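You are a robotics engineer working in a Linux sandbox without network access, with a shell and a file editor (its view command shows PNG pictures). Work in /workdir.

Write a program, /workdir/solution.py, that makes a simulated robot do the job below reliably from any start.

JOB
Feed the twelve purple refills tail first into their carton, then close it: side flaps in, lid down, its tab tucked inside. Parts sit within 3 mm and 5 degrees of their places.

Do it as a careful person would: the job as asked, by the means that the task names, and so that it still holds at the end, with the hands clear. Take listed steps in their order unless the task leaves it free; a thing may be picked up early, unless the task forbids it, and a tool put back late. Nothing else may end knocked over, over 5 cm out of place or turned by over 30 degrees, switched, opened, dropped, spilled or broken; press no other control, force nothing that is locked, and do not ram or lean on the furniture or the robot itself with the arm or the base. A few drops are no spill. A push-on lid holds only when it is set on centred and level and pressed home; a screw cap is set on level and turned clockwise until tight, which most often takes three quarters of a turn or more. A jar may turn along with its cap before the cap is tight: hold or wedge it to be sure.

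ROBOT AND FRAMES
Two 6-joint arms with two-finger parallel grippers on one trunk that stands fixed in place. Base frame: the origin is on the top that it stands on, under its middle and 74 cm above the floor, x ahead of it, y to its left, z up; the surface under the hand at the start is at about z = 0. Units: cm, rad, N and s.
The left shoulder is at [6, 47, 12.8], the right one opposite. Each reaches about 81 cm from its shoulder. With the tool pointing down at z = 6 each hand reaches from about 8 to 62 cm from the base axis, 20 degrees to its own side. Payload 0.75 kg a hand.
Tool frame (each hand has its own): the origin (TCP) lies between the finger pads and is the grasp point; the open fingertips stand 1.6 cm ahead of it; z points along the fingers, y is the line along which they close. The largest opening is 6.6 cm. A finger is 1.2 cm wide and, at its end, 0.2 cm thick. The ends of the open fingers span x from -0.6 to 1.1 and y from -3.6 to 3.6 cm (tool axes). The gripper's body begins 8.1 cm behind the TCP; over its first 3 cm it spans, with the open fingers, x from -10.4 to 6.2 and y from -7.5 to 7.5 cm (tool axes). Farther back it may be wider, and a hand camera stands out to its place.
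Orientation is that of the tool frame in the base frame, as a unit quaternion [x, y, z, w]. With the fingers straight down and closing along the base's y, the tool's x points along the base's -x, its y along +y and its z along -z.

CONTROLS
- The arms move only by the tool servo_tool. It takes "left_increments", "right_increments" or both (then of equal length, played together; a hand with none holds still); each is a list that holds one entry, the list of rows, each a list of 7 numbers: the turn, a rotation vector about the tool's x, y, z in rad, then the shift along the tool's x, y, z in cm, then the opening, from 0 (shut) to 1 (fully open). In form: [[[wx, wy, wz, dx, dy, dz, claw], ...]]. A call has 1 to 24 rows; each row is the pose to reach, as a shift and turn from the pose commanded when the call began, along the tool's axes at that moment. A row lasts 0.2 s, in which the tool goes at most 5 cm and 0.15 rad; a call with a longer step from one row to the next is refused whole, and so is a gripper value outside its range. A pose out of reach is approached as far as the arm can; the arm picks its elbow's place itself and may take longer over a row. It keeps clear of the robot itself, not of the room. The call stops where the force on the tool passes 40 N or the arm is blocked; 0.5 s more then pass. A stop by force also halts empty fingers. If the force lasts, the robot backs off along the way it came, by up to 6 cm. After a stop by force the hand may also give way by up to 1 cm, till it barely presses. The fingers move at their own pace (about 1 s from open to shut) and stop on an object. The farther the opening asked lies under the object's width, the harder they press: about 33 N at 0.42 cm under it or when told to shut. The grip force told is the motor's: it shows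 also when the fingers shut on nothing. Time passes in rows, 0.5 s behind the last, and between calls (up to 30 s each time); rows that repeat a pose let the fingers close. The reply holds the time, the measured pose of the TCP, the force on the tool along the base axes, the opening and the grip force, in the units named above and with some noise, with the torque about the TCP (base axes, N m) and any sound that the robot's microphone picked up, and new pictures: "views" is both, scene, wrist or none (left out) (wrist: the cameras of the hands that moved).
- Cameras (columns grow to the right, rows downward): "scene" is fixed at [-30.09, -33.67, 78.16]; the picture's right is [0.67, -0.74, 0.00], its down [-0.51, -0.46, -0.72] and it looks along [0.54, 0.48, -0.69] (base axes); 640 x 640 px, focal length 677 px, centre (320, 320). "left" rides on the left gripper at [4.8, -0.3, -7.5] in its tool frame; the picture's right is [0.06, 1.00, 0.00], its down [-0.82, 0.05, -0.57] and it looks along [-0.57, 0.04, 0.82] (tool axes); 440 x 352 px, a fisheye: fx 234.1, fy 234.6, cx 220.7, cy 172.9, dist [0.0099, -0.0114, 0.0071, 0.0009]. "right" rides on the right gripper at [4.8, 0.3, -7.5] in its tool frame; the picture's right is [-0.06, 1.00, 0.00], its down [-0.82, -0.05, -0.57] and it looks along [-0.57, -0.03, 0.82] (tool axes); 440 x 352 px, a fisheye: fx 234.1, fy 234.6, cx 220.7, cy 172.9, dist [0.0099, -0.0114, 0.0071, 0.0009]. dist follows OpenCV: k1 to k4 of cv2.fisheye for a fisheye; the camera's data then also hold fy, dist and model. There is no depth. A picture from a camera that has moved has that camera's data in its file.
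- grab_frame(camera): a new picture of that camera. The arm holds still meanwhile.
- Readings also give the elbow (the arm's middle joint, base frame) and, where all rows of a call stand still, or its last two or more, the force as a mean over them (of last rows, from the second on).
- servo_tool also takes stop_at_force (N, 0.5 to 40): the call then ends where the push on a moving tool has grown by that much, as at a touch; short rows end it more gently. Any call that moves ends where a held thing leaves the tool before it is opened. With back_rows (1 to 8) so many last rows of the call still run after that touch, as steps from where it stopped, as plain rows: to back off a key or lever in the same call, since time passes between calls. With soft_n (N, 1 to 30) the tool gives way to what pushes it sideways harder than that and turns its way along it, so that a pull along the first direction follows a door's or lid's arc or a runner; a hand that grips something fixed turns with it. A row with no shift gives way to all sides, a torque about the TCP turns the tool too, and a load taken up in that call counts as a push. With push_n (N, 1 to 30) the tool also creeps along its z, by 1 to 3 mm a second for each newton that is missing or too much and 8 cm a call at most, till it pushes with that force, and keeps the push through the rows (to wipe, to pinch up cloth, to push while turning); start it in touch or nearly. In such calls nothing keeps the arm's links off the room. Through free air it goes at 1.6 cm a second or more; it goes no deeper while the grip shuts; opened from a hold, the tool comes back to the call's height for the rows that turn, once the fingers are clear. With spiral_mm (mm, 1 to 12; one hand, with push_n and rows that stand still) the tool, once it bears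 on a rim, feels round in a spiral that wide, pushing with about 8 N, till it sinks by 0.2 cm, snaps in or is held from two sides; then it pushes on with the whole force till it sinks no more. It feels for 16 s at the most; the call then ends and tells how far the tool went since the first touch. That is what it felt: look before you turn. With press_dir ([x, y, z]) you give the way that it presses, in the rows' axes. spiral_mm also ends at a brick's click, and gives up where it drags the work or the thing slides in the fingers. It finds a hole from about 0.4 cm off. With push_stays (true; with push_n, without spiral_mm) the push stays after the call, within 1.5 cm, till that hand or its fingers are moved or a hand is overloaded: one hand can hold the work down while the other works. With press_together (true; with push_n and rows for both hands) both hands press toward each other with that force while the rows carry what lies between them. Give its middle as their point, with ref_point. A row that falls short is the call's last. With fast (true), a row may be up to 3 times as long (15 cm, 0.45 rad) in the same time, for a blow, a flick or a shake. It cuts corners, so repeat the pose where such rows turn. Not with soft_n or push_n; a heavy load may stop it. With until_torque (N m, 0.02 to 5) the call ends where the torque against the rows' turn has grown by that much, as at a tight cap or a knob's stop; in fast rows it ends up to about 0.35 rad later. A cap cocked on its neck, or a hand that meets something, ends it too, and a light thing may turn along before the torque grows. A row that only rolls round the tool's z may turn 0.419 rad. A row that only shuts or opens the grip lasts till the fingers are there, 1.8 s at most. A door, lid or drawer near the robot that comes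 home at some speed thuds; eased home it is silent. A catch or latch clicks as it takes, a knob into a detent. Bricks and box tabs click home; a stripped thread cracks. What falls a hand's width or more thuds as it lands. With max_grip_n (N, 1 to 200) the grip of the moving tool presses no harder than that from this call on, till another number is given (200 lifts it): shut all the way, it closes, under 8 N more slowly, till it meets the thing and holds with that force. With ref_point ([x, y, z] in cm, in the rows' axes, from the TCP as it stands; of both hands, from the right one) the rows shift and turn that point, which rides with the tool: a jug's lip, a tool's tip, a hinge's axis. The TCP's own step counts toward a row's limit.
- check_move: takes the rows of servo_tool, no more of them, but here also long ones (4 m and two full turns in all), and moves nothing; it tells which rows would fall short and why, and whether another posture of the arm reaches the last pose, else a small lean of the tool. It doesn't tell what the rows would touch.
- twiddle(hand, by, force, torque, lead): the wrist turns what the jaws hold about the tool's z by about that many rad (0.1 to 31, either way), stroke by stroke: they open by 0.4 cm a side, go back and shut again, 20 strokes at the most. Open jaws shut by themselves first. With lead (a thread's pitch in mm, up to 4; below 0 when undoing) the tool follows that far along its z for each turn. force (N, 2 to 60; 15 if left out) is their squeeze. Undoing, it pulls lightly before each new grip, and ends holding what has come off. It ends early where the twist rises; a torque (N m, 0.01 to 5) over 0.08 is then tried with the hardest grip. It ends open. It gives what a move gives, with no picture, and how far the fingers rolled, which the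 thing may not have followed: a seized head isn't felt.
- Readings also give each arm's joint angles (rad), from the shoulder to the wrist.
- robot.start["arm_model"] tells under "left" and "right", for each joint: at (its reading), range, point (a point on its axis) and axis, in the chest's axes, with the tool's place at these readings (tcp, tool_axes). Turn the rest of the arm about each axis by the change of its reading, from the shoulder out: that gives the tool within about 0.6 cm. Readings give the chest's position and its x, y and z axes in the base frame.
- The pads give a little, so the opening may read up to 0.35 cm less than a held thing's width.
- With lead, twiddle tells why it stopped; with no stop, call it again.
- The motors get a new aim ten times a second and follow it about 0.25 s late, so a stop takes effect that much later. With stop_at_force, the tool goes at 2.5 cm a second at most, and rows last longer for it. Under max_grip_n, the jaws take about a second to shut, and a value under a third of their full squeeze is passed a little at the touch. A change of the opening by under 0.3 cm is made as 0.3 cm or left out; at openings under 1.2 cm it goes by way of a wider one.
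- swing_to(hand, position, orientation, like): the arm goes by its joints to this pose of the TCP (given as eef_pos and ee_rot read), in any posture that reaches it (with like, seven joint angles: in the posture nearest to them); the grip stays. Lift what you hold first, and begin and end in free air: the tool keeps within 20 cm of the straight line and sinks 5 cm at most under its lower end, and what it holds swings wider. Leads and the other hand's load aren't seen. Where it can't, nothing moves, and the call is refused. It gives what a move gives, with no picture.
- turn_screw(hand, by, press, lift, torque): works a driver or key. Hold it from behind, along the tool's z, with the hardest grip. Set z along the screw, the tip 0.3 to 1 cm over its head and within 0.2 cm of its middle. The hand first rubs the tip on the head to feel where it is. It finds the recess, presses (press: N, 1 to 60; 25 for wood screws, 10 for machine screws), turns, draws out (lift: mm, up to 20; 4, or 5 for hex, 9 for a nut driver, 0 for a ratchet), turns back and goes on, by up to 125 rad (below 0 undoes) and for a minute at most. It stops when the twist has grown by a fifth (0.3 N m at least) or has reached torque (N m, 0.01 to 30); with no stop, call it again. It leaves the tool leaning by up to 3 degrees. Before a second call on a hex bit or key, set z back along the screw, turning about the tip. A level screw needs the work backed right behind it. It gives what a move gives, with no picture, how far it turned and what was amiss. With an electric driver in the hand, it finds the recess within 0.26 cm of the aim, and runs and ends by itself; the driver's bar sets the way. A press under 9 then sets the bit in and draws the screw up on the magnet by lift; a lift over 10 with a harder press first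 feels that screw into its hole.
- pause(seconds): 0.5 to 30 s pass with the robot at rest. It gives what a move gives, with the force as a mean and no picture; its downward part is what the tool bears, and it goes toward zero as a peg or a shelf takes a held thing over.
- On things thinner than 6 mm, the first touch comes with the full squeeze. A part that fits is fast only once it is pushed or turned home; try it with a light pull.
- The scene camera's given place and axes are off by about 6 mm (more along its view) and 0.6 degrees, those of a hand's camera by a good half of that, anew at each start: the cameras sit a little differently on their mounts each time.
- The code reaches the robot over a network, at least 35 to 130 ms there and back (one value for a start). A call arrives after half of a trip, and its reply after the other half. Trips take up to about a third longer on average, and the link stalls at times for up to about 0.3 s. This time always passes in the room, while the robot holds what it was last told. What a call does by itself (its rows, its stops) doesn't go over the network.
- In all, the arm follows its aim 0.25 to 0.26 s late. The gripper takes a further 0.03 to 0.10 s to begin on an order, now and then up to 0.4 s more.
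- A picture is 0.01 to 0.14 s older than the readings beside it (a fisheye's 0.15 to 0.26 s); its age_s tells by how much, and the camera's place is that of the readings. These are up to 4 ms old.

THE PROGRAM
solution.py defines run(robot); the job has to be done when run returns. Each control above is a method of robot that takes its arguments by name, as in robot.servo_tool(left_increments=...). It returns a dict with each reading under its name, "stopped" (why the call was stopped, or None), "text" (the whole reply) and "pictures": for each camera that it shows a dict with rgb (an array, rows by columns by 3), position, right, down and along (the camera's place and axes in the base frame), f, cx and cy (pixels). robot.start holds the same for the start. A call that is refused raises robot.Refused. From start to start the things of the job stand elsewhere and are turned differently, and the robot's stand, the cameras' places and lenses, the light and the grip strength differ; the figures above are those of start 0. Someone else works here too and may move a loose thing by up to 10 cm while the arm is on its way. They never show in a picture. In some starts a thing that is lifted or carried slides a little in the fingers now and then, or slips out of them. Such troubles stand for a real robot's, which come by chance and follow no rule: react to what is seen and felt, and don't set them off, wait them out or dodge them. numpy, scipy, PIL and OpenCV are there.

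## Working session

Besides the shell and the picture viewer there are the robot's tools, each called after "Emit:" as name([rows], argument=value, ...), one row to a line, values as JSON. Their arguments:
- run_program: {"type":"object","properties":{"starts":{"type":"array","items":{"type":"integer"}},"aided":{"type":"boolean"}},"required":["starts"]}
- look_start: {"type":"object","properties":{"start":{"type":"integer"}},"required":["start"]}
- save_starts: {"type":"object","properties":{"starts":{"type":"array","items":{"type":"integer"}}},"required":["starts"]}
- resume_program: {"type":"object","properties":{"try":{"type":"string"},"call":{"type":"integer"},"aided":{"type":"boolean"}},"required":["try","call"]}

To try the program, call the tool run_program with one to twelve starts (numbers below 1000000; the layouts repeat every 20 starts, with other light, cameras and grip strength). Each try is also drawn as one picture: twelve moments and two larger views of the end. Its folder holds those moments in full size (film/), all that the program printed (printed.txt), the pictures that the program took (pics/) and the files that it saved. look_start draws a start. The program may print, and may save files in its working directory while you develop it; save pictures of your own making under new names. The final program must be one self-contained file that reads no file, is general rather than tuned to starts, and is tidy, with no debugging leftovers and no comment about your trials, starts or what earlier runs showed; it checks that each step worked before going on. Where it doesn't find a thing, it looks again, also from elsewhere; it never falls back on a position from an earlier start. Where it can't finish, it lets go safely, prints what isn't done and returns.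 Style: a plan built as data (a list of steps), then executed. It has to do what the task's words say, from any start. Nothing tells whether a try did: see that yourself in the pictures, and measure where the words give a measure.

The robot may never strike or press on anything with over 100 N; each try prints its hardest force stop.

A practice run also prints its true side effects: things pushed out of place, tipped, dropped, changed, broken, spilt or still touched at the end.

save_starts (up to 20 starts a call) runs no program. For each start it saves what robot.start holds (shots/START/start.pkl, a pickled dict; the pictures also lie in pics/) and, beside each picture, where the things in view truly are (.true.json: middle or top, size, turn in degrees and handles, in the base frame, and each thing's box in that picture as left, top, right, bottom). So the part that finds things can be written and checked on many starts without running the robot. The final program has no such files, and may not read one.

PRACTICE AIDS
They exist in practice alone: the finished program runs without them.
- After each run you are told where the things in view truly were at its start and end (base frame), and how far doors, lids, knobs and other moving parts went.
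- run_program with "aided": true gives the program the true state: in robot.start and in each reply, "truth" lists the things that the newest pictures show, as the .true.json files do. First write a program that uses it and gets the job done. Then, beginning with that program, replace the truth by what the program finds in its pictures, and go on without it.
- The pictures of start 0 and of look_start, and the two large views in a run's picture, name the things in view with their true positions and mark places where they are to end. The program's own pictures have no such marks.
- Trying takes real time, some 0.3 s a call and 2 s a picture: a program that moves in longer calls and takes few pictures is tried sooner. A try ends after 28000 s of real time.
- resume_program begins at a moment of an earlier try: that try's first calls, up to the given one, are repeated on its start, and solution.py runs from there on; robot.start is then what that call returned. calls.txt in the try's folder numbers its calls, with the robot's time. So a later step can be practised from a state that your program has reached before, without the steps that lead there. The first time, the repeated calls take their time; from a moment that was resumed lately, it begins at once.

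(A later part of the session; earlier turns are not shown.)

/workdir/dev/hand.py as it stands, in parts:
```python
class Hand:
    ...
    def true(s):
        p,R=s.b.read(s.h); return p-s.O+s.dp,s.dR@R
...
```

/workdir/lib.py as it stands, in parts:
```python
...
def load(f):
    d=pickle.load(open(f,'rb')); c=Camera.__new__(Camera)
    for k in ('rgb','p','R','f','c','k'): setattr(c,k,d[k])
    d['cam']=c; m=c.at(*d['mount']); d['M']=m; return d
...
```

View /workdir/start0/pics/000_scene.png

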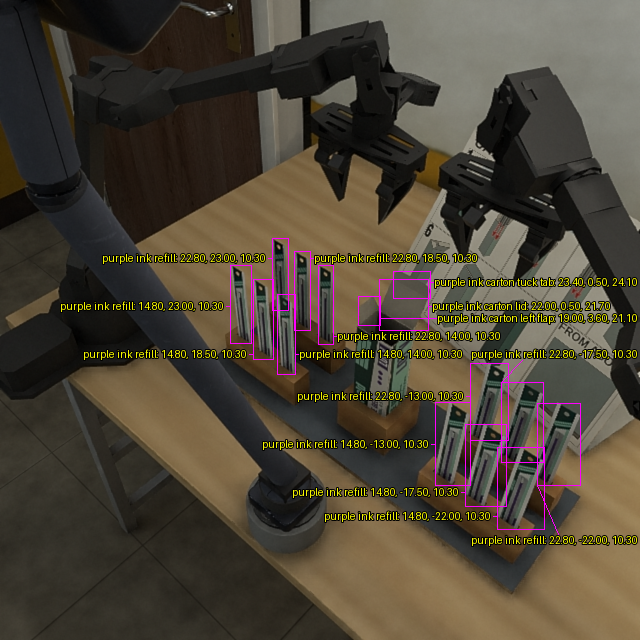

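View /workdir/runs/048_start3136/film.png

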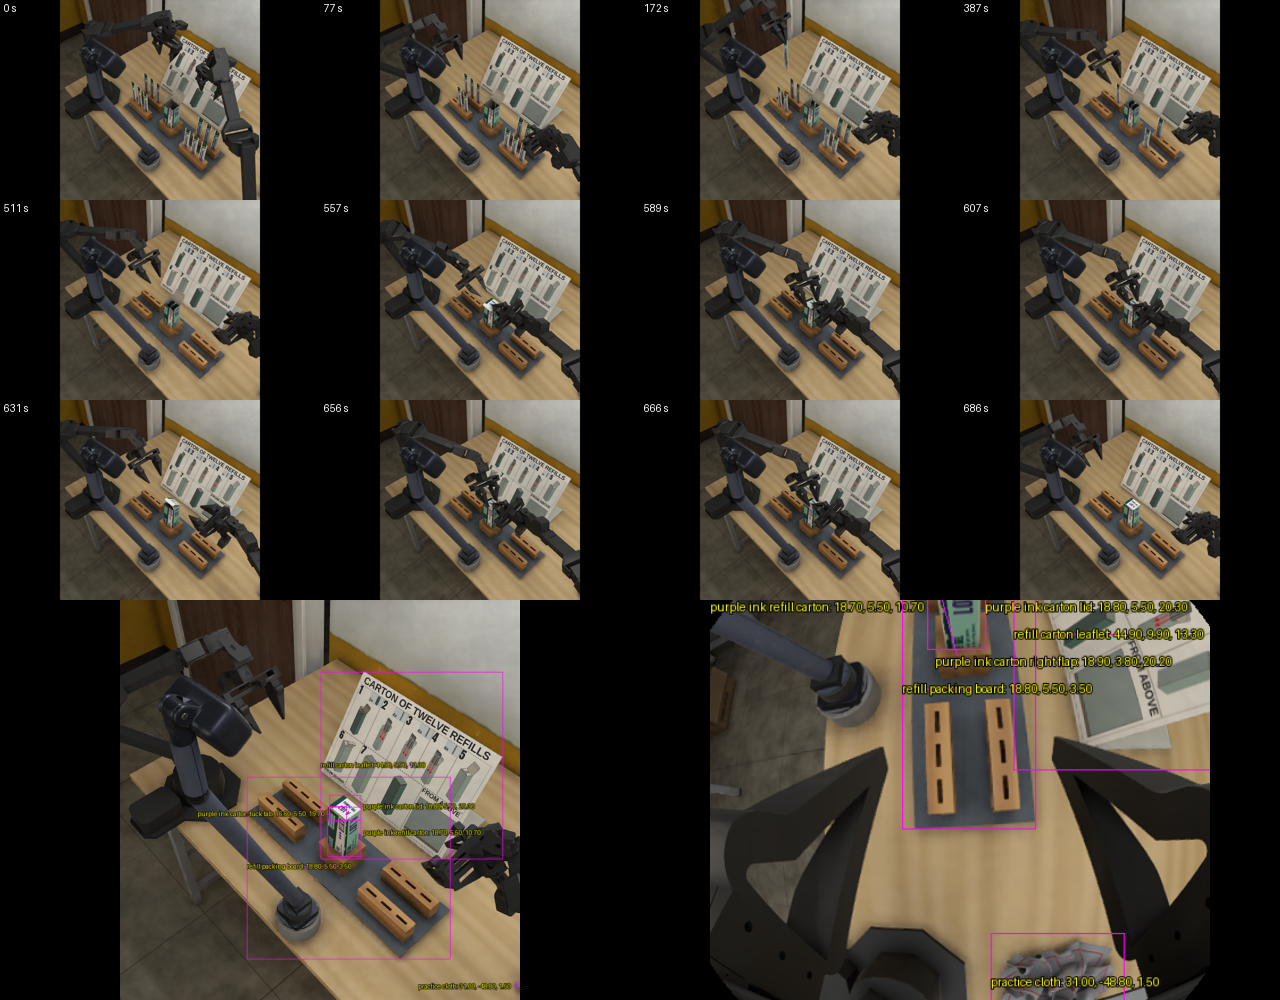

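```bash
cd /workdir; ls shots/0 shots/0/pics 2>/dev/null; python3 - <<'E'
import json,glob
f=glob.glob('shots/0/**/*scene*.true.json',recursive=True)
print(f)
d=json.load(open(f[0]))
print(type(d))
for t in (d if isinstance(d,list) else d.get('things',d)):
    print(t)
E
python3 - <<'E'
import pickle
d=pickle.load(open('/workdir/shots/0/start.pkl','rb'))
print(d.keys()); print(d.get('text','')[:3000])
E
cat src/z_dbg.py
```

```text
shots/0:
pics
start.pkl

shots/0/pics:
000_left.json
000_left.png
000_left.true.json
000_right.json
000_right.png
000_right.true.json
000_scene.json
000_scene.png
000_scene.true.json
['shots/0/pics/000_scene.true.json']
<class 'dict'>
{'name': 'purple ink refill', 'centre': [14.8, 14.0, 10.3], 'size': [18.0, 2.7, 0.4], 'yaw': 180.0, 'tilt': 90, 'foot_top_z': [1.3, 19.3], 'box': [277, 294, 295, 374]}
{'name': 'purple ink refill', 'centre': [22.8, 14.0, 10.3], 'size': [18.0, 2.7, 0.4], 'yaw': 180.0, 'tilt': 90, 'foot_top_z': [1.3, 19.3], 'box': [318, 265, 333, 344]}
{'name': 'purple ink refill', 'centre': [14.8, 18.5, 10.3], 'size': [18.0, 2.7, 0.4], 'yaw': 180.0, 'tilt': 90, 'foot_top_z': [1.3, 19.3], 'box': [253, 279, 273, 359]}
{'name': 'purple ink refill', 'centre': [22.8, 18.5, 10.3], 'size': [18.0, 2.7, 0.4], 'yaw': 180.0, 'tilt': 90, 'foot_top_z': [1.3, 19.3], 'box': [294, 251, 310, 330]}
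{'name': 'purple ink refill', 'centre': [14.8, 23.0, 10.3], 'size': [18.0, 2.7, 0.4], 'yaw': 180.0, 'tilt': 90, 'foot_top_z': [1.3, 19.3], 'box': [230, 265, 251, 343]}
{'name': 'purple ink refill', 'centre': [22.8, 23.0, 10.3], 'size': [18.0, 2.7, 0.4], 'yaw': 180.0, 'tilt': 90, 'foot_top_z': [1.3, 19.3], 'box': [272, 238, 288, 310]}
{'name': 'purple ink refill', 'centre': [14.8, -13.0, 10.3], 'size': [18.0, 2.7, 0.4], 'yaw': 180.0, 'tilt': 90, 'foot_top_z': [1.3, 19.3], 'box': [435, 402, 470, 485]}
{'name': 'purple ink refill', 'centre': [22.8, -13.0, 10.3], 'size': [18.0, 2.7, 0.4], 'yaw': 180.0, 'tilt': 90, 'foot_top_z': [1.3, 19.3], 'box': [470, 363, 508, 440]}
{'name': 'purple ink refill', 'centre': [14.8, -17.5, 10.3], 'size': [18.0, 2.7, 0.4], 'yaw': 180.0, 'tilt': 90, 'foot_top_z': [1.3, 19.3], 'box': [465, 424, 506, 506]}
{'name': 'purple ink refill', 'centre': [22.8, -17.5, 10.3], 'size': [18.0, 2.7, 0.4], 'yaw': 180.0, 'tilt': 90, 'foot_top_z': [1.3, 19.3], 'box': [501, 382, 543, 462]}
{'name': 'purple ink refill', 'centre': [14.8, -22.0, 10.3], 'size': [18.0, 2.7, 0.4], 'yaw': 180.0, 'tilt': 90, 'foot_top_z': [1.3, 19.3], 'box': [497, 447, 544, 529]}
{'name': 'purple ink refill', 'centre': [22.8, -22.0, 10.3], 'size': [18.0, 2.7, 0.4], 'yaw': 180.0, 'tilt': 90, 'foot_top_z': [1.3, 19.3], 'box': [537, 403, 580, 485]}
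{'name': 'purple ink carton tuck tab', 'centre': [23.4, 0.5, 24.1], 'handles': [[23.6, 0.5, 24.6]], 'moves': 'turns', 'axis': [0.0, -1.0, 0.0], 'pivot': [23.2, 0.5, 23.5], 'now': 12.0, 'shut_open': [100.0, 0.0], 'box': [393, 271, 430, 298]}
{'name': 'purple ink carton lid', 'centre': [22.0, 0.5, 21.7], 'handles': [[23.1, 0.5, 23.3]], 'moves': 'turns', 'axis': [0.0, 1.0, 0.0], 'pivot': [20.9, 0.5, 20.1], 'now': 122.0, 'shut_open': [0.0, 150.0], 'box': [379, 279, 428, 330]}
{'name': 'purple ink carton right flap', 'centre': [19.0, -2.7, 21.0], 'handles': [[18.8, -3.1, 21.7]], 'moves': 'turns', 'axis': [1.0, 0.0, 0.0], 'pivot': [18.8, -2.2, 20.1], 'now': 118.0, 'shut_open': [0.0, 140.0]}
{'name': 'purple ink carton left flap', 'centre': [19.0, 3.6, 21.1], 'handles': [[18.8, 3.9, 21.7]], 'moves': 'turns', 'axis': [-1.0, 0.0, 0.0], 'pivot': [18.8, 3.2, 20.1], 'now': 112.0, 'shut_open': [0.0, 140.0], 'box': [358, 296, 380, 325]}
dict_keys(['stopped', 'text', 'clock', 'left_eef_pos', 'left_ee_rot', 'left_wrist_force', 'left_ft_torque', 'left_grip_width', 'left_gripper_force', 'left_joint angles', 'left_elbow', 'right_eef_pos', 'right_ee_rot', 'right_wrist_force', 'right_ft_torque', 'right_grip_width', 'right_gripper_force', 'right_joint angles', 'right_elbow', 'chest position', 'chest axes', 'pictures', 'arm_model'])
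clock: 0.0
left_eef_pos: [26.46, 11.7, 29.85]
left_ee_rot: [0.003, 1.0, 0.008, -0.006]
left_wrist_force: [0.1, -0.4, 0.6]
left_ft_torque: [0.02, -0.03, 0.02]
left_grip_width: 6.6
left_gripper_force: 0.0
left_joint angles: [1.045, 0.229, 0.0, 1.031, 0.002, 1.901, 1.04]
left_elbow: [12.28, 36.11, 40.71]
right_eef_pos: [27.72, -7.92, 29.75]
right_ee_rot: [-0.004, 1.0, -0.01, -0.005]
right_wrist_force: [-0.5, -0.5, -0.7]
right_ft_torque: [0.06, 0.02, -0.02]
right_grip_width: 6.6
right_gripper_force: 0.0
right_joint angles: [1.063, 0.419, 0.0, 0.744, 0.002, 2.002, 1.056]
right_elbow: [14.61, -31.6, 37.8]
chest position: [0.02, -0.01, 12.79]
chest axes: [[1.0, 0.0, 0.0], [0.0, 1.0, 0.0], [0.0, 0.0, 1.0]]

# ---- development hooks
import pickle,sys,zlib,base64
np.set_printoptions(precision=2,suppress=True,linewidth=170)
class D: n=0; truth=None; O=None; cell=None; step=''; S=None; first=0; last=99; keep=False; trace=True
def log(name,*a): print(*a,file=open(name+'.txt','a'))
_call=Cell.call
def call(self,control,**a):
    r=_call(self,control,**a); D.n+=1; D.cell=self
    if D.O is None and self.robot.start.get('truth'):
        for t in self.robot.start['truth']:
            if t['name'].endswith('lid'): D.O=np.array([18.8,t['pivot'][1],0])
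    if r.get('truth') and control=='grab_frame': D.truth=r['truth']
    if r.get('stopped') and not ('tuck' in D.step and 'held thing' in r['stopped']): print(f'[{D.n}] STOP',D.step,r['stopped'][:70])
    extra=[l for l in r.get('text','').split('\n') if not l.startswith(('clock','left_','right_','chest','left joints','right joints'))]
    if extra and control!='grab_frame': log('extra',D.n,D.step,extra)
    return r
Cell.call=call
def keep(arm,cam,tag):
    pickle.dump(dict(rgb=cam.rgb,p=cam.p,R=cam.R,f=cam.f,c=cam.c,k=cam.k,arm=arm.name,pose=arm.pose(),mount=(arm.mount.p,arm.mount.R),truth=D.truth,O=D.O,slots=list(arm.cell.slots)),open(f'{D.n:04d}_{arm.name[0]}_{tag}.pkl','wb'))
_locate=Arm.locate
def locate(self):
    p0,R0=self.pose(); cam=_locate(self); p,R=self.pose()
    log('locate',f'[{D.n}] {self.name[0]} {D.step}','LOST' if cam is None else '',p,'jump',p-p0,np.degrees(turn_of(R@R0.T)).round(1))
    return cam
Arm.locate=locate
_above=view_from_above
def view_from_above(arm):
    cam=_above(arm); keep(arm,cam,'top'); log('close',D.n,'TOP %.1f'%lid_angle(cam),flap_shows(cam,1),flap_shows(cam,-1),parts()); return cam
def tips(a):
    p,R=a.pose(); c=R[:,1]*np.sign(R[0,1]); w=a.width()
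    return 'F%s B%s w%.2f %.0fN'%((p+R@TIP-c*w/2)[[0,2]]-[0,RIM],(p+R@TIP+c*w/2)[[0,2]]-[0,RIM],w,a.cell.state[a.name+'_gripper_force']) if w>.3 else 'T%s'%((p+R@TIP)-[0,0,RIM])
def parts():
    if not D.truth: return ''
    d={t['name'][18:]:t for t in D.truth if 'now' in t}
    return ' '.join('%s %g'%(k[:3],v['now']) for k,v in sorted(d.items()))+(' %s'%(np.array(d['lid']['pivot'])-D.O).round(1)[:2] if 'lid' in d else '')
def inside():
    if not D.truth: return ''
    T=[(*(t['centre']-D.O),t['tilt']) for t in D.truth if 'refill' in t['name'] and 'carton' not in t['name'] and abs(t['centre'][1]-D.O[1])<4 and 'board' not in t['name']]
    return ' '.join('(%.1f %.1f|%g%s)'%(t[0],t[1],t[3],' HIGH%.1f'%t[2] if t[2]>10.7 else '') for t in sorted(T,key=lambda t:(t[1]>0,-t[0])))
_glide=Arm.glide
def glide(self,*a,**k):
    ok=_glide(self,*a,**k)
    if D.trace and D.O is not None: self.cell.picture('scene')
    log('close',D.n,self.name[0],sys._getframe(1).f_code.co_name,tips(self),parts()); return ok
Arm.glide=glide
_grip=Arm.grip
def grip(self,*a,**k):
    ok=_grip(self,*a,**k)
    if 'tuck' in D.step and sys._getframe(1).f_code.co_name=='sink_tab':
        if D.trace and D.O is not None: self.cell.picture('scene')
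        log('close',D.n,self.name[0],'loosen',tips(self),parts())
    return ok
Arm.grip=grip
_settle=Arm.settle
def settle(self,*a,**k):
    _settle(self,*a,**k)
    if 'tuck' in D.step and sys._getframe(1).f_code.co_name in('hold_lid','pinch_tab') and self.pose()[0][2]<23.5:
        if D.trace and D.O is not None: self.cell.picture('scene')
        log('close',D.n,self.name[0],'settled',tips(self),parts(),'est %.1f'%lid_under(self.cell.arms['right']))
Arm.settle=settle
_swing_of=swing_of
def swing_of(*a):
    r=_swing_of(*a); log('log',D.n,'swing',r if r is None else round(np.degrees(r),1)); return r
def held(load,tag):
    if not D.truth: return
    tail,up=load.where(); mid=tail+9*up
    T=[(np.array(t['centre'])-D.O,t['tilt']) for t in D.truth if t['name']=='purple ink refill']
    c,tilt=min(T,key=lambda t:np.linalg.norm(t[0]-mid))
    log('held',D.n,D.step,load.arm.name[0],tag,c-mid,tilt,'w %.2f %.0fN'%(load.arm.width(),load.arm.cell.state[load.arm.name+'_gripper_force']))
_inspect=Load.inspect
def inspect(self,view):
    held(self,'mouth'); return _inspect(self,view)
Load.inspect=inspect
_creep=Arm.creep
def creep(self,*a):
    if self.load: held(self.load,'low')
    return _creep(self,*a)
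Arm.creep=creep
def state_of(cell,number):
    cam=lambda c:{k:v for k,v in c.__dict__.items() if k!='rgb'}
    d=dict(cell=dict({k:v for k,v in cell.__dict__.items() if k not in('robot','state','arms')},view=cam(cell.view)),O=D.O,n=D.n,number=number,arms={h:dict({k:v for k,v in a.__dict__.items() if k not in('cell','mount','offsets','given','brightest')},
        mount=cam(a.mount),offsets=(a.offsets.seen,a.offsets.firmness,a.offsets.pull)) for h,a in cell.arms.items()})
    print('STATE',D.n,repr(base64.b85encode(zlib.compress(pickle.dumps(d)))),file=open(f'state_{number}_{D.n}.txt','w'))
def restore(robot,S):
    S=pickle.loads(zlib.decompress(base64.b85decode(S)))
    def cam(d): m=Camera.__new__(Camera); m.__dict__.update(d); m.rgb=np.zeros((352,440,3),np.uint8); return m
    cell=Cell.__new__(Cell); cell.robot=robot; cell.state=dict(robot.start); cell.__dict__.update(S['cell']); cell.view=cam(cell.view); cell.arms={}
    if 'left_eef_pos' not in robot.start: cell.state.update(robot.pause(seconds=.5))
    D.n=S['n']; D.O=S['O']; D.first=S['number']
    for h,s in S['arms'].items():
        a=Arm.__new__(Arm); a.cell=cell; s=dict(s); a.mount=cam(s.pop('mount')); a.offsets=o=Offsets(); o.seen,o.firmness,o.pull=s.pop('offsets'); a.__dict__.update(s); cell.arms[h]=a
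        firm=block_diag(*o.firmness); inv=np.linalg.inv(np.eye(len(firm))+firm@o.kernel(o.seen,o.seen)); o.weights,o.gain=inv@np.concatenate(o.pull),inv@firm
    return cell
_carry=carry_out
def carry_out(cell,step):
    number=PLAN.index(step)+D.first; D.step=step.words
    if number in (4,16,19): state_of(cell,number)
    ok=_carry(cell,step)
    if 4<=number: log('log',D.n,step.words,inside())
    return ok
_run=run
def run(robot):
    global Cell
    if D.S:
        cell=restore(robot,D.S); Cell=lambda robot:cell; del PLAN[:D.first]
    _run(robot); print(parts())
_enter=enter
def enter(load,x,y):
    _move=Arm.move; zs=[]
    def move(self,*a,**k): _move(self,*a,**k); zs.append(round(load.where()[0][2],1))
    Arm.move=move
    try: _enter(load,x,y)
    finally: Arm.move=_move; log('carry',D.step,load.arm.name[0],*zs)
```

```bash
cd /workdir; ls -t v | head -150 | tr '\n' ' '; echo; ls dev | head -30; grep -l -i leaf *.py src/*.py src_old*/*.py 2>/dev/null
```

```text
a.png b.png sheet.pkl 
arm.py
base.py
e1.py
e2.py
e3.py
e4.py
e6.py
fit.py
hand.py
src_old1/z_dbg.py
src_old2/z_dbg.py
```

```bash
cd /workdir; for d in runs/04[3-8]_*; do [ -f $d/log.txt ] && echo "${d#runs/} $(grep 'feed refill 12' $d/log.txt | tail -1 | cut -d' ' -f5- | tr -d '()' | sed 's/|/:/g')"; done
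```

```text
043_start100 1.8 -1.2:88 1.0 -1.1:87 0.4 -1.2:87 -0.2 -1.2:87 -0.9 -1.2:87 -1.8 -1.2:88 1.6 1.1:88 1.1 1.3:88 0.3 1.3:87 -0.2 1.3:87 -0.9 1.3:87 -1.5 1.1:87
043_start123 1.8 -1.2:89 1.1 -1.2:88 0.5 -1.2:88 -0.3 -1.1:88 -0.8 -1.2:88 -1.6 -1.2:87 1.6 1.3:88 1.1 1.3:88 0.5 1.1:88 -0.1 1.2:88 -1.0 1.3:87 -1.5 1.3:87
043_start367 1.9 -1.3:90 1.2 -1.2:88 0.7 -1.2:88 -0.2 -1.3:88 -0.7 -1.2:88 -1.5 -1.2:87 1.7 1.3:89 1.2 1.2:89 0.4 1.2:88 -0.1 1.2:88 -0.9 1.2:88 -1.3 0.6:88
043_start510 1.8 -1.3:88 1.0 -1.3:87 0.5 -1.1:87 -0.2 -1.1:87 -0.8 -1.3:87 -1.8 -1.2:89 1.7 1.2:88 1.1 1.2:88 0.4 1.2:87 -0.2 1.2:87 -0.9 1.2:87 -1.4 1.2:87
043_start633 
043_start896 1.8 -1.2:88 1.0 -1.2:87 0.5 -1.2:87 -0.2 -1.2:87 -0.9 -1.2:87 -1.7 -1.2:88 1.7 1.3:88 1.1 1.3:88 0.3 1.3:87 -0.2 1.3:87 -0.9 1.3:86 -1.7 1.2:88
044_start633 1.7 -1.3:88 0.9 -1.3:87 0.3 -1.3:87 -0.4 -1.3:86 -1.0 -1.3:86 -1.6 -1.2:86 1.6 1.1:88 1.1 1.1:88 0.3 1.2:87 -0.2 1.0:87 -0.9 1.2:86 -1.4 1.0:86
045_start1021 1.8 -1.2:88 1.0 -1.3:87 0.5 -1.3:87 -0.4 -1.3:87 -1.0 -1.3:87 -1.7 -1.3:88 HIGH11.7 1.6 1.2:88 1.1 1.2:88 0.3 0.9:87 -0.3 0.9:87 -1.0 1.1:87 -1.6 1.2:87
045_start1142 1.9 -1.3:88 1.0 -1.3:87 0.5 -1.3:87 -0.1 -1.2:87 -0.7 -1.3:87 -1.6 -1.3:87 1.6 1.2:88 1.2 1.1:88 0.4 1.2:87 -0.3 1.2:87 -0.9 1.2:87 -1.5 1.2:87
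045_start1263 1.8 -1.1:88 0.9 -1.2:87 0.4 -1.1:88 -0.3 -1.1:87 -0.9 -1.1:87 -1.6 -0.9:87 1.6 1.4:88 1.1 1.2:88 0.3 1.3:87 -0.3 1.3:87 -0.9 1.3:87 -1.4 1.3:87
045_start1384 1.9 -1.3:89 1.0 -1.2:88 0.5 -1.3:88 -0.3 -1.3:87 -0.9 -1.3:87 -1.9 -1.3:89 1.7 1.1:88 1.1 1.1:88 0.3 1.2:87 -0.2 1.2:87 -0.9 0.9:87 -1.5 1.2:87
045_start1505 1.8 -1.2:88 1.0 -1.1:87 0.5 -1.2:87 -0.2 -1.2:87 -0.9 -1.2:87 -1.5 -1.2:87 1.6 1.3:88 1.2 1.2:88 0.4 1.3:87 -0.2 1.3:87 -0.9 1.2:87 -1.5 1.3:87
045_start1626 1.4 -1.2:88 0.7 -1.2:88 0.0 -1.2:87 -0.7 -1.2:87 -1.4 -0.1:88 HIGH12.2 -2.1 -1.1:90 1.8 1.2:88 1.3 1.3:88 0.7 1.3:87 0.1 1.3:87 -0.5 1.3:86 -1.1 1.4:86
045_start1747 2.0 -1.0:90 1.3 -1.3:90 0.6 -1.3:90 -0.2 -1.3:90 -0.7 -1.2:90 -1.9 -0.8:90 1.6 1.1:90 1.1 1.2:90 0.3 1.2:90 -0.3 1.2:90 -1.0 1.2:90 -1.7 1.1:90
045_start1868 1.8 -1.0:89 1.0 -1.2:88 0.5 -1.3:88 -0.2 -1.0:87 -0.8 -1.2:87 -1.6 -1.1:87 1.6 1.3:88 1.1 1.3:88 0.4 1.2:87 -0.3 1.2:87 -0.9 1.2:87 -1.4 1.3:87
045_start1989 1.6 -1.2:87 1.1 -1.3:87 0.5 -1.3:86 -0.1 -1.3:86 -0.9 -1.4:87 -1.6 -0.6:87 HIGH12.3 1.7 1.2:88 0.9 1.2:87 0.3 1.2:87 -0.4 1.2:86 -0.9 0.7:86 -1.3 0.9:86
045_start2110 1.9 -1.0:89 1.1 -1.3:88 0.5 -1.3:88 -0.3 -1.3:87 -0.9 -1.3:87 -1.6 -1.3:87 1.6 1.2:88 1.0 1.2:88 0.3 1.0:87 -0.2 1.2:87 -0.9 1.2:87 -1.5 1.1:87
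045_start2231 1.8 -1.2:88 1.1 -1.3:87 0.6 -1.2:87 -0.2 -1.2:87 -0.8 -1.0:87 -1.6 -1.2:87 1.6 1.3:88 1.1 1.2:88 0.4 1.3:87 -0.2 1.2:87 -0.8 1.1:87 -1.5 1.3:87
045_start2352 1.8 -1.2:89 1.0 -1.3:88 0.5 -1.2:88 -0.2 -1.3:87 -0.9 -1.3:87 -1.5 -1.1:87 1.6 1.3:88 1.0 1.1:88 0.3 1.2:87 -0.2 1.0:87 -0.9 1.2:87 -1.4 1.2:87
046_start1989 
047_start1021 
048_start1626 1.8 -1.2:88 1.1 -1.1:87 0.5 -1.3:87 -0.2 -1.3:87 -0.8 -1.2:87 -1.4 -1.2:87 1.6 1.3:88 1.1 1.2:88 0.4 1.2:87 -0.2 1.3:87 -0.8 1.2:87 -1.4 1.2:87
048_start1747 1.8 -1.2:89 1.2 -1.3:88 0.5 -1.3:87 -0.2 -1.3:87 -0.8 -1.3:87 -1.5 -1.2:86 1.7 1.2:88 1.1 1.2:88 0.4 1.2:87 0.0 0.9:87 -0.8 1.2:86 -1.4 1.2:86
048_start3013 1.8 -1.3:88 1.0 -1.2:87 0.4 -1.2:87 -0.2 -1.2:87 -0.9 -1.2:87 -1.6 -1.0:87 1.6 1.2:87 1.1 1.3:87 0.5 1.2:87 -0.2 1.3:87 -0.8 1.2:87 -1.4 1.1:87
048_start3136 1.9 -1.3:88 1.2 -1.3:87 0.6 -1.3:87 -0.1 -1.0:87 -0.7 -1.3:87 -1.3 -1.3:86 1.7 1.2:88 1.2 1.2:88 0.5 1.2:87 0.0 1.2:87 -0.7 1.1:86 -1.4 1.1:86
```

```bash
cd /workdir; grep -n -i "leaf" src_old*/z_dbg.py | cut -c1-200; grep -l sheet *.py src/*.py dev/*; ls runs | head -20; ls runs/00[1-4]*/pics | head -60; python3 - <<'E'
import pickle
d=pickle.load(open('v/sheet.pkl','rb')); print(type(d), getattr(d,'shape',None) if not isinstance(d,(tuple,list,dict)) else [type(x) for x in d])
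E
```

```text
src_old1/z_dbg.py:37:        elif 'leaflet' in t['name'] or 'board' in t['name']: pass
src_old2/z_dbg.py:42:        elif 'leaflet' in t['name'] or 'board' in t['name']: pass
t1.py
t14.py
t15.py
dev/e1.py
002_start1
003_start0
004_start0
005_start0
006_start0
007_start0
008_start0
009_start0
009_start1
009_start3
010_start1
011_start0
012_start0
013_start0
014_start0
014_start1
014_start2
015_start0
015_start1
016_start0
runs/002_start1/pics:
000_left.json
000_left.png
000_right.json
000_right.png
000_scene.json
000_scene.png

runs/003_start0/pics:
000_left.json
000_left.png
000_right.json
000_right.png
000_scene.json
000_scene.png
003_right.json
003_right.png
006_right.json
006_right.png
008_right.json
008_right.png
012_left.json
012_left.png
014_left.json
014_left.png
016_left.json
016_left.png
019_left.json
019_left.png
021_left.json
021_left.png
023_left.json
023_left.png
026_left.json
026_left.png
028_left.json
028_left.png
029_scene.json
029_scene.png

runs/004_start0/pics:
000_left.json
000_left.png
000_right.json
000_right.png
000_scene.json
000_scene.png
005_left.json
005_left.png
012_left.json
012_left.png
017_left.json
017_left.png
023_left.json
023_left.png
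030_left.json
030_left.png
033_left.json
033_left.png
039_left.json
<class 'list'> [<class 'numpy.ndarray'>, <class 'numpy.ndarray'>, <class 'numpy.ndarray'>, <class 'numpy.ndarray'>, <class 'numpy.ndarray'>, <class 'numpy.ndarray'>, <class 'numpy.ndarray'>, <class 'numpy.ndarray'>, <class 'numpy.ndarray'>]
```

```bash
cd /workdir; cat dev/e1.py | head -50; cat mont.py; python3 - <<'E'
from PIL import Image
import glob
fs=sorted(glob.glob('runs/003_start0/pics/*_right.png')+glob.glob('runs/003_start0/pics/*_left.png'))
W=Image.new('RGB',(440*4,352*4))
for i,f in enumerate(fs[:16]):
    W.paste(Image.open(f),(440*(i%4),352*(i//4)))
print(fs)
W.resize((1320,1056)).save('v/a.png')
E
```

```text
def run(robot):
    b=Bot(robot)
    print(robot.start.keys())
    r=b.go('left',[27,22,33]); print(r['text']); b.say('left')
    # sheet
    p,R=cam_pose('right',[36,-2,27],[50,-2,20],[0,0,1]); print(p,R)
    r=b.go('right',p,R); b.say('right'); r=robot.grab_frame(camera='right'); print(r.keys(), r['text'])
    p,R=cam_pose('right',[38,4,25],[50,4,19],[0,0,1]); b.go('right',p,R); b.say('right'); b.shot('right')
    p,R=cam_pose('right',[38,-3,25],[50,-3,19],[0,0,1]); b.go('right',p,R); b.say('right'); b.shot('right')
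    b.go('right',[28,-22,34],frame([0,0,-1],[-1,0,0])); b.say('right')
    R=tilted('left',40)
    r=b.swing('left',[18.8,20,30],R,like=[.8,-.4,0,2,.5,.9,2.3]); print(r['text']); b.say('left'); b.shot('left','a0')
    for i,p in enumerate([[18.8,10,34],[18.8,0.5,38],[18.8,0.5,30],[18.8,0.5,25.5],[18.8,10,28],[14.8,23,26],[14.8,23,21]]):
        b.go('left',p,hold=2); b.say('left'); b.shot('left',f'a{i+1}')
    b.shot('scene')
import sys
from PIL import Image, ImageDraw
def mont(files,out='v/a.png',cols=3,scale=1.2,crop=None,gain=1.0):
    ims=[Image.open(f).convert('RGB') for f in files]
    if crop: ims=[i.crop(crop) for i in ims]
    w,h=[int(x*scale) for x in ims[0].size]
    W=Image.new('RGB',(w*min(cols,len(ims)),h*((len(ims)+cols-1)//cols)))
    for k,(i,f) in enumerate(zip(ims,files)):
        s=min(w/i.size[0],h/i.size[1]); i=i.resize((int(i.size[0]*s),int(i.size[1]*s)),Image.LANCZOS)
        if gain!=1: i=i.point(lambda v:int(255*(v/255)**(1/gain)))
        ImageDraw.Draw(i).text((3,3),f.split('/')[-1],fill=(255,255,0)); W.paste(i,(k%cols*w,k//cols*h))
    W.save(out)
if __name__=='__main__':
    import argparse
    a=argparse.ArgumentParser(); a.add_argument('f',nargs='+'); a.add_argument('-o',default='v/a.png'); a.add_argument('-c',type=int,default=3); a.add_argument('-s',type=float,default=1.2); a.add_argument('-g',type=float,default=1); a.add_argument('-k',type=int,nargs=4)
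    a=a.parse_args(); mont(a.f,a.o,a.c,a.s,a.k,a.g)
['runs/003_start0/pics/000_left.png', 'runs/003_start0/pics/000_right.png', 'runs/003_start0/pics/003_right.png', 'runs/003_start0/pics/006_right.png', 'runs/003_start0/pics/008_right.png', 'runs/003_start0/pics/012_left.png', 'runs/003_start0/pics/014_left.png', 'runs/003_start0/pics/016_left.png', 'runs/003_start0/pics/019_left.png', 'runs/003_start0/pics/021_left.png', 'runs/003_start0/pics/023_left.png', 'runs/003_start0/pics/026_left.png', 'runs/003_start0/pics/028_left.png']
```

View /workdir/v/a.png

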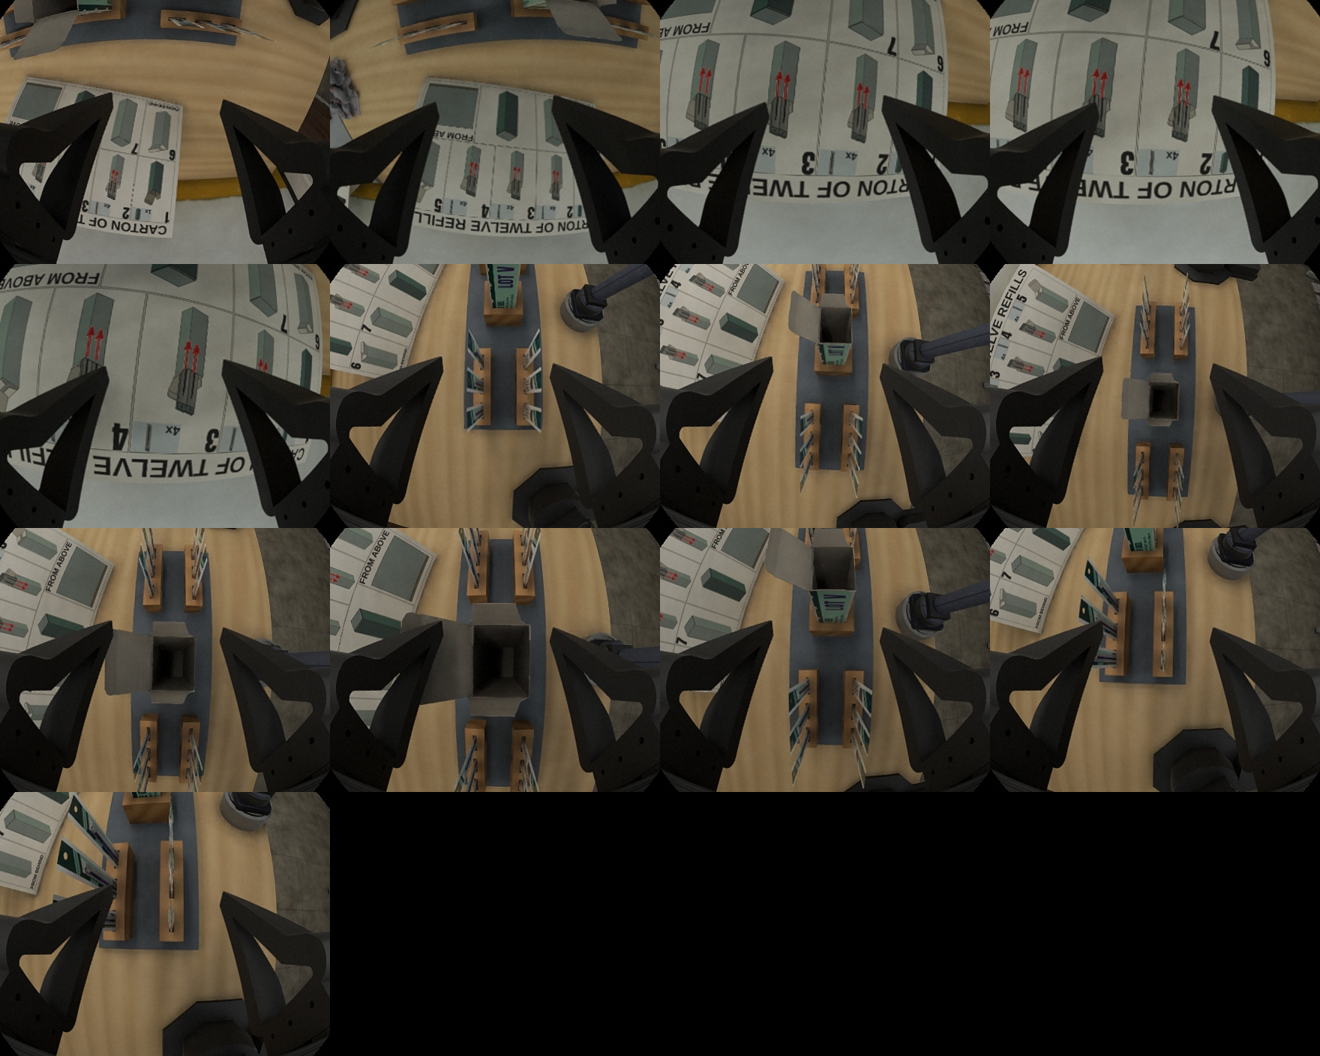

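```bash
cd /workdir; python3 - <<'E'
from PIL import Image
a=Image.open('runs/003_start0/pics/006_right.png').rotate(180).crop((100,110,440,350)).resize((1360,960),Image.LANCZOS)
a=a.point(lambda v:min(255,int(v*1.7)))
a.save('v/a.png')
E
ls runs/004_start0/pics runs/005_start0/pics | tr '\n' ' '; head -30 t14.py t15.py
```

```text
runs/004_start0/pics: 000_left.json 000_left.png 000_right.json 000_right.png 000_scene.json 000_scene.png 005_left.json 005_left.png 012_left.json 012_left.png 017_left.json 017_left.png 023_left.json 023_left.png 030_left.json 030_left.png 033_left.json 033_left.png 039_left.json 039_left.png 045_left.json 045_left.png 046_scene.json 046_scene.png 049_left.json 049_left.png 053_left.json 053_left.png 056_left.json 056_left.png 058_left.json 058_left.png 062_left.json 062_left.png 065_left.json 065_left.png 069_left.json 069_left.png 072_left.json 072_left.png 074_left.json 074_left.png 077_left.json 077_left.png 085_left.json 085_left.png 091_left.json 091_left.png 097_left.json 097_left.png 104_left.json 104_left.png 106_left.json 106_left.png 113_left.json 113_left.png 119_left.json 119_left.png 120_scene.json 120_scene.png 123_left.json 123_left.png 127_left.json 127_left.png 130_left.json 130_left.png 133_left.json 133_left.png 137_left.json 137_left.png 140_left.json 140_left.png 143_left.json 143_left.png 146_left.json 146_left.png 148_left.json 148_left.png  runs/005_start0/pics: 000_left.json 000_left.png 000_right.json 000_right.png 000_scene.json 000_scene.png 005_left.json 005_left.png 007_right.json 007_right.png 011_right.json 011_right.png 014_left.json 014_left.png 019_right.json 019_right.png 022_right.json 022_right.png 026_right.json 026_right.png 029_right.json 029_right.png 033_right.json 033_right.png 036_right.json 036_right.png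 040_right.json 040_right.png 043_right.json 043_right.png 047_right.json 047_right.png 050_right.json 050_right.png 055_right.json 055_right.png 066_right.json 066_right.png 069_right.json 069_right.png 072_right.json 072_right.png 076_right.json 076_right.png 079_right.json 079_right.png 083_right.json 083_right.png 086_right.json 086_right.png 090_right.json 090_right.png 093_right.json 093_right.png 097_right.json 097_right.png ==> t14.py <==
exec(open('lib.py').read())
from scipy.optimize import least_squares
fs=sorted(glob.glob('runs/010_start1/pics/*_right.png'))[1:]
def flat(f,res=.001):
    c=pic(f); c=c.at(np.zeros(3),np.eye(3))
    return ortho(c,[0,0,1],[-1,0,0],[0,-1,0],(-.35,.5),(-.35,1.2),res)
ims=[flat(f) for f in fs]
# register each to the panel-4 picture on the carton body and frame
ref=ims[4]; g=lambda i: cv2.GaussianBlur(cv2.cvtColor(i,cv2.COLOR_RGB2GRAY).astype(np.float32),(0,0),2)
cv2.imwrite('v/b.png',np.hstack([ims[i] for i in (2,4,7)])[...,::-1])
pickle.dump(ims,open('v/sheet.pkl','wb'))

==> t15.py <==
exec(open('lib.py').read())
ims=pickle.load(open('v/sheet.pkl','rb'))
def dlt(P,uv):
    A=[]
    for X,(u,v) in zip(P,uv):
        X=np.r_[X,1]; A+=[np.r_[X,0*X,-u*X],np.r_[0*X,X,-v*X]]
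    return np.linalg.svd(np.array(A))[2][-1].reshape(3,4)
def pr(M,P):
    q=np.concatenate([P,np.ones_like(P[...,:1])],-1)@M.T; return q[...,:2]/q[...,2:]
a,b=2.35,2.7
P=np.array([(-a,b,0),(-a,-b,0),(a,-b,0),(a,b,0),(-a,b,-18.7),(-a,-b,-18.7),(a,-b,-18.7)])
uv=(np.array([(1309,277),(1421,308),(1476,254),(1370,225),(1339,698),(1456,721),(1516,654)])-[1122,0])/.66
M=dlt(P,uv/500); M[:2]*=500; print(pr(M,P)-uv)
xs=np.arange(3,-3,-.008); ys=np.arange(3.4,-3.4,-.008)
out=[]
for z in (0,-.6):
    G=np.stack(np.broadcast_arrays(xs[:,None],ys[None,:],z),-1); q=pr(M,G).astype(np.float32)
    im=cv2.remap(ims[7],q[...,0],q[...,1],cv2.INTER_CUBIC); im=np.clip((im.astype(float)-40)*2.2,0,255).astype(np.uint8)
    for x in np.arange(-2.5,2.6,.5):
        r=int((3-x)/.008); cv2.line(im,(0,r),(25,r),(255,255,0),1); cv2.putText(im,'%g'%x,(28,r+4),0,.45,(255,255,0),1)
    out.append(im)
grid(out,2)
```

View /workdir/v/a.png

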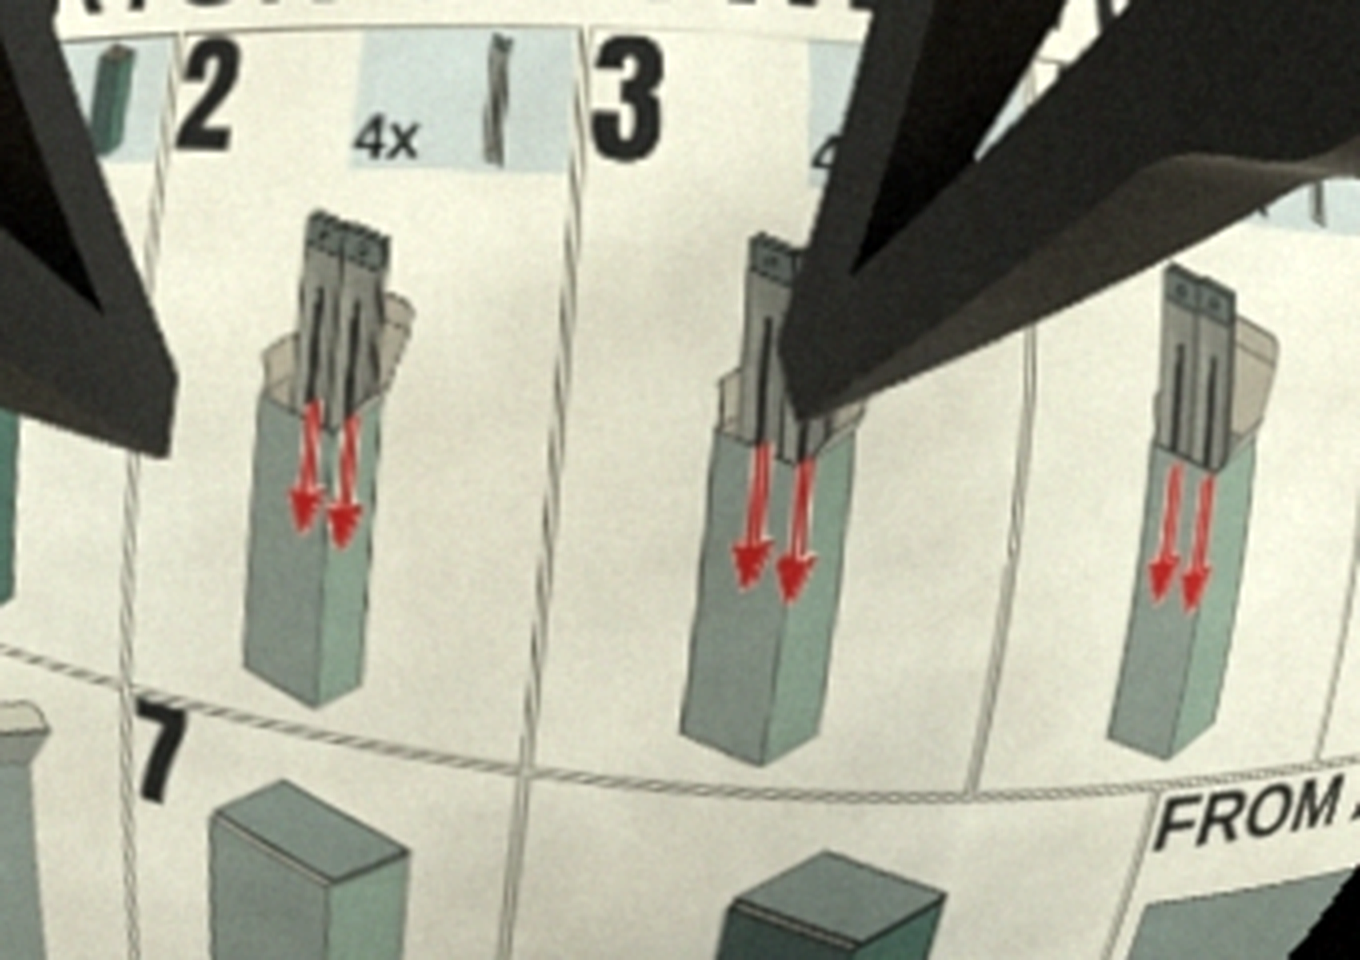

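```bash
cd /workdir; cp solution.py /tmp/sol_keep.py; python3 t15.py; cat lib.py | head -40
```

```text
[[ 0.65  0.83]
 [-1.16 -0.93]
 [ 0.95  0.89]
 [-0.44 -0.78]
 [-0.21 -0.03]
 [ 0.77  0.16]
 [-0.55 -0.13]]
import pickle,glob,json,time,sys
for f in ('a_geo','b_board','c_arm'): exec(open(f'/workdir/src/{f}.py').read())
np.set_printoptions(precision=2,suppress=True,linewidth=170)
def load(f):
    d=pickle.load(open(f,'rb')); c=Camera.__new__(Camera)
    for k in ('rgb','p','R','f','c','k'): setattr(c,k,d[k])
    d['cam']=c; m=c.at(*d['mount']); d['M']=m; return d
def pic(f):
    j=json.load(open(f[:-4]+'.json')); j['rgb']=cv2.imread(f)[...,::-1].copy(); return Camera(j)
def ortho(c,o,u,v,ur,vr,res=.01,gain=None):
    a=np.arange(*ur,res); b=np.arange(*vr,res); P=np.array(o,float)+a[None,:,None]*np.array(u,float)+b[:,None,None]*np.array(v,float)
    uv=c.project(P).astype(np.float32); im=cv2.remap(c.rgb,uv[...,0],uv[...,1],cv2.INTER_CUBIC)
    return im if gain is None else (255*(im/255)**gain).astype(np.uint8)
def grid(ims,cols,out='/workdir/v/a.png'):
    h=max(i.shape[0] for i in ims); w=max(i.shape[1] for i in ims)
    ims=[np.pad(i if i.ndim==3 else np.dstack([i]*3),((0,h-i.shape[0]+2),(0,w-i.shape[1]+2),(0,0))) for i in ims]
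    ims=ims+[ims[0]*0]*(-len(ims)%cols)
    cv2.imwrite(out,np.vstack([np.hstack(ims[i:i+cols]) for i in range(0,len(ims),cols)])[...,::-1])
def label(im,t): im=np.ascontiguousarray(im); cv2.putText(im,t,(3,14),0,.5,(255,255,0),1); return im
```

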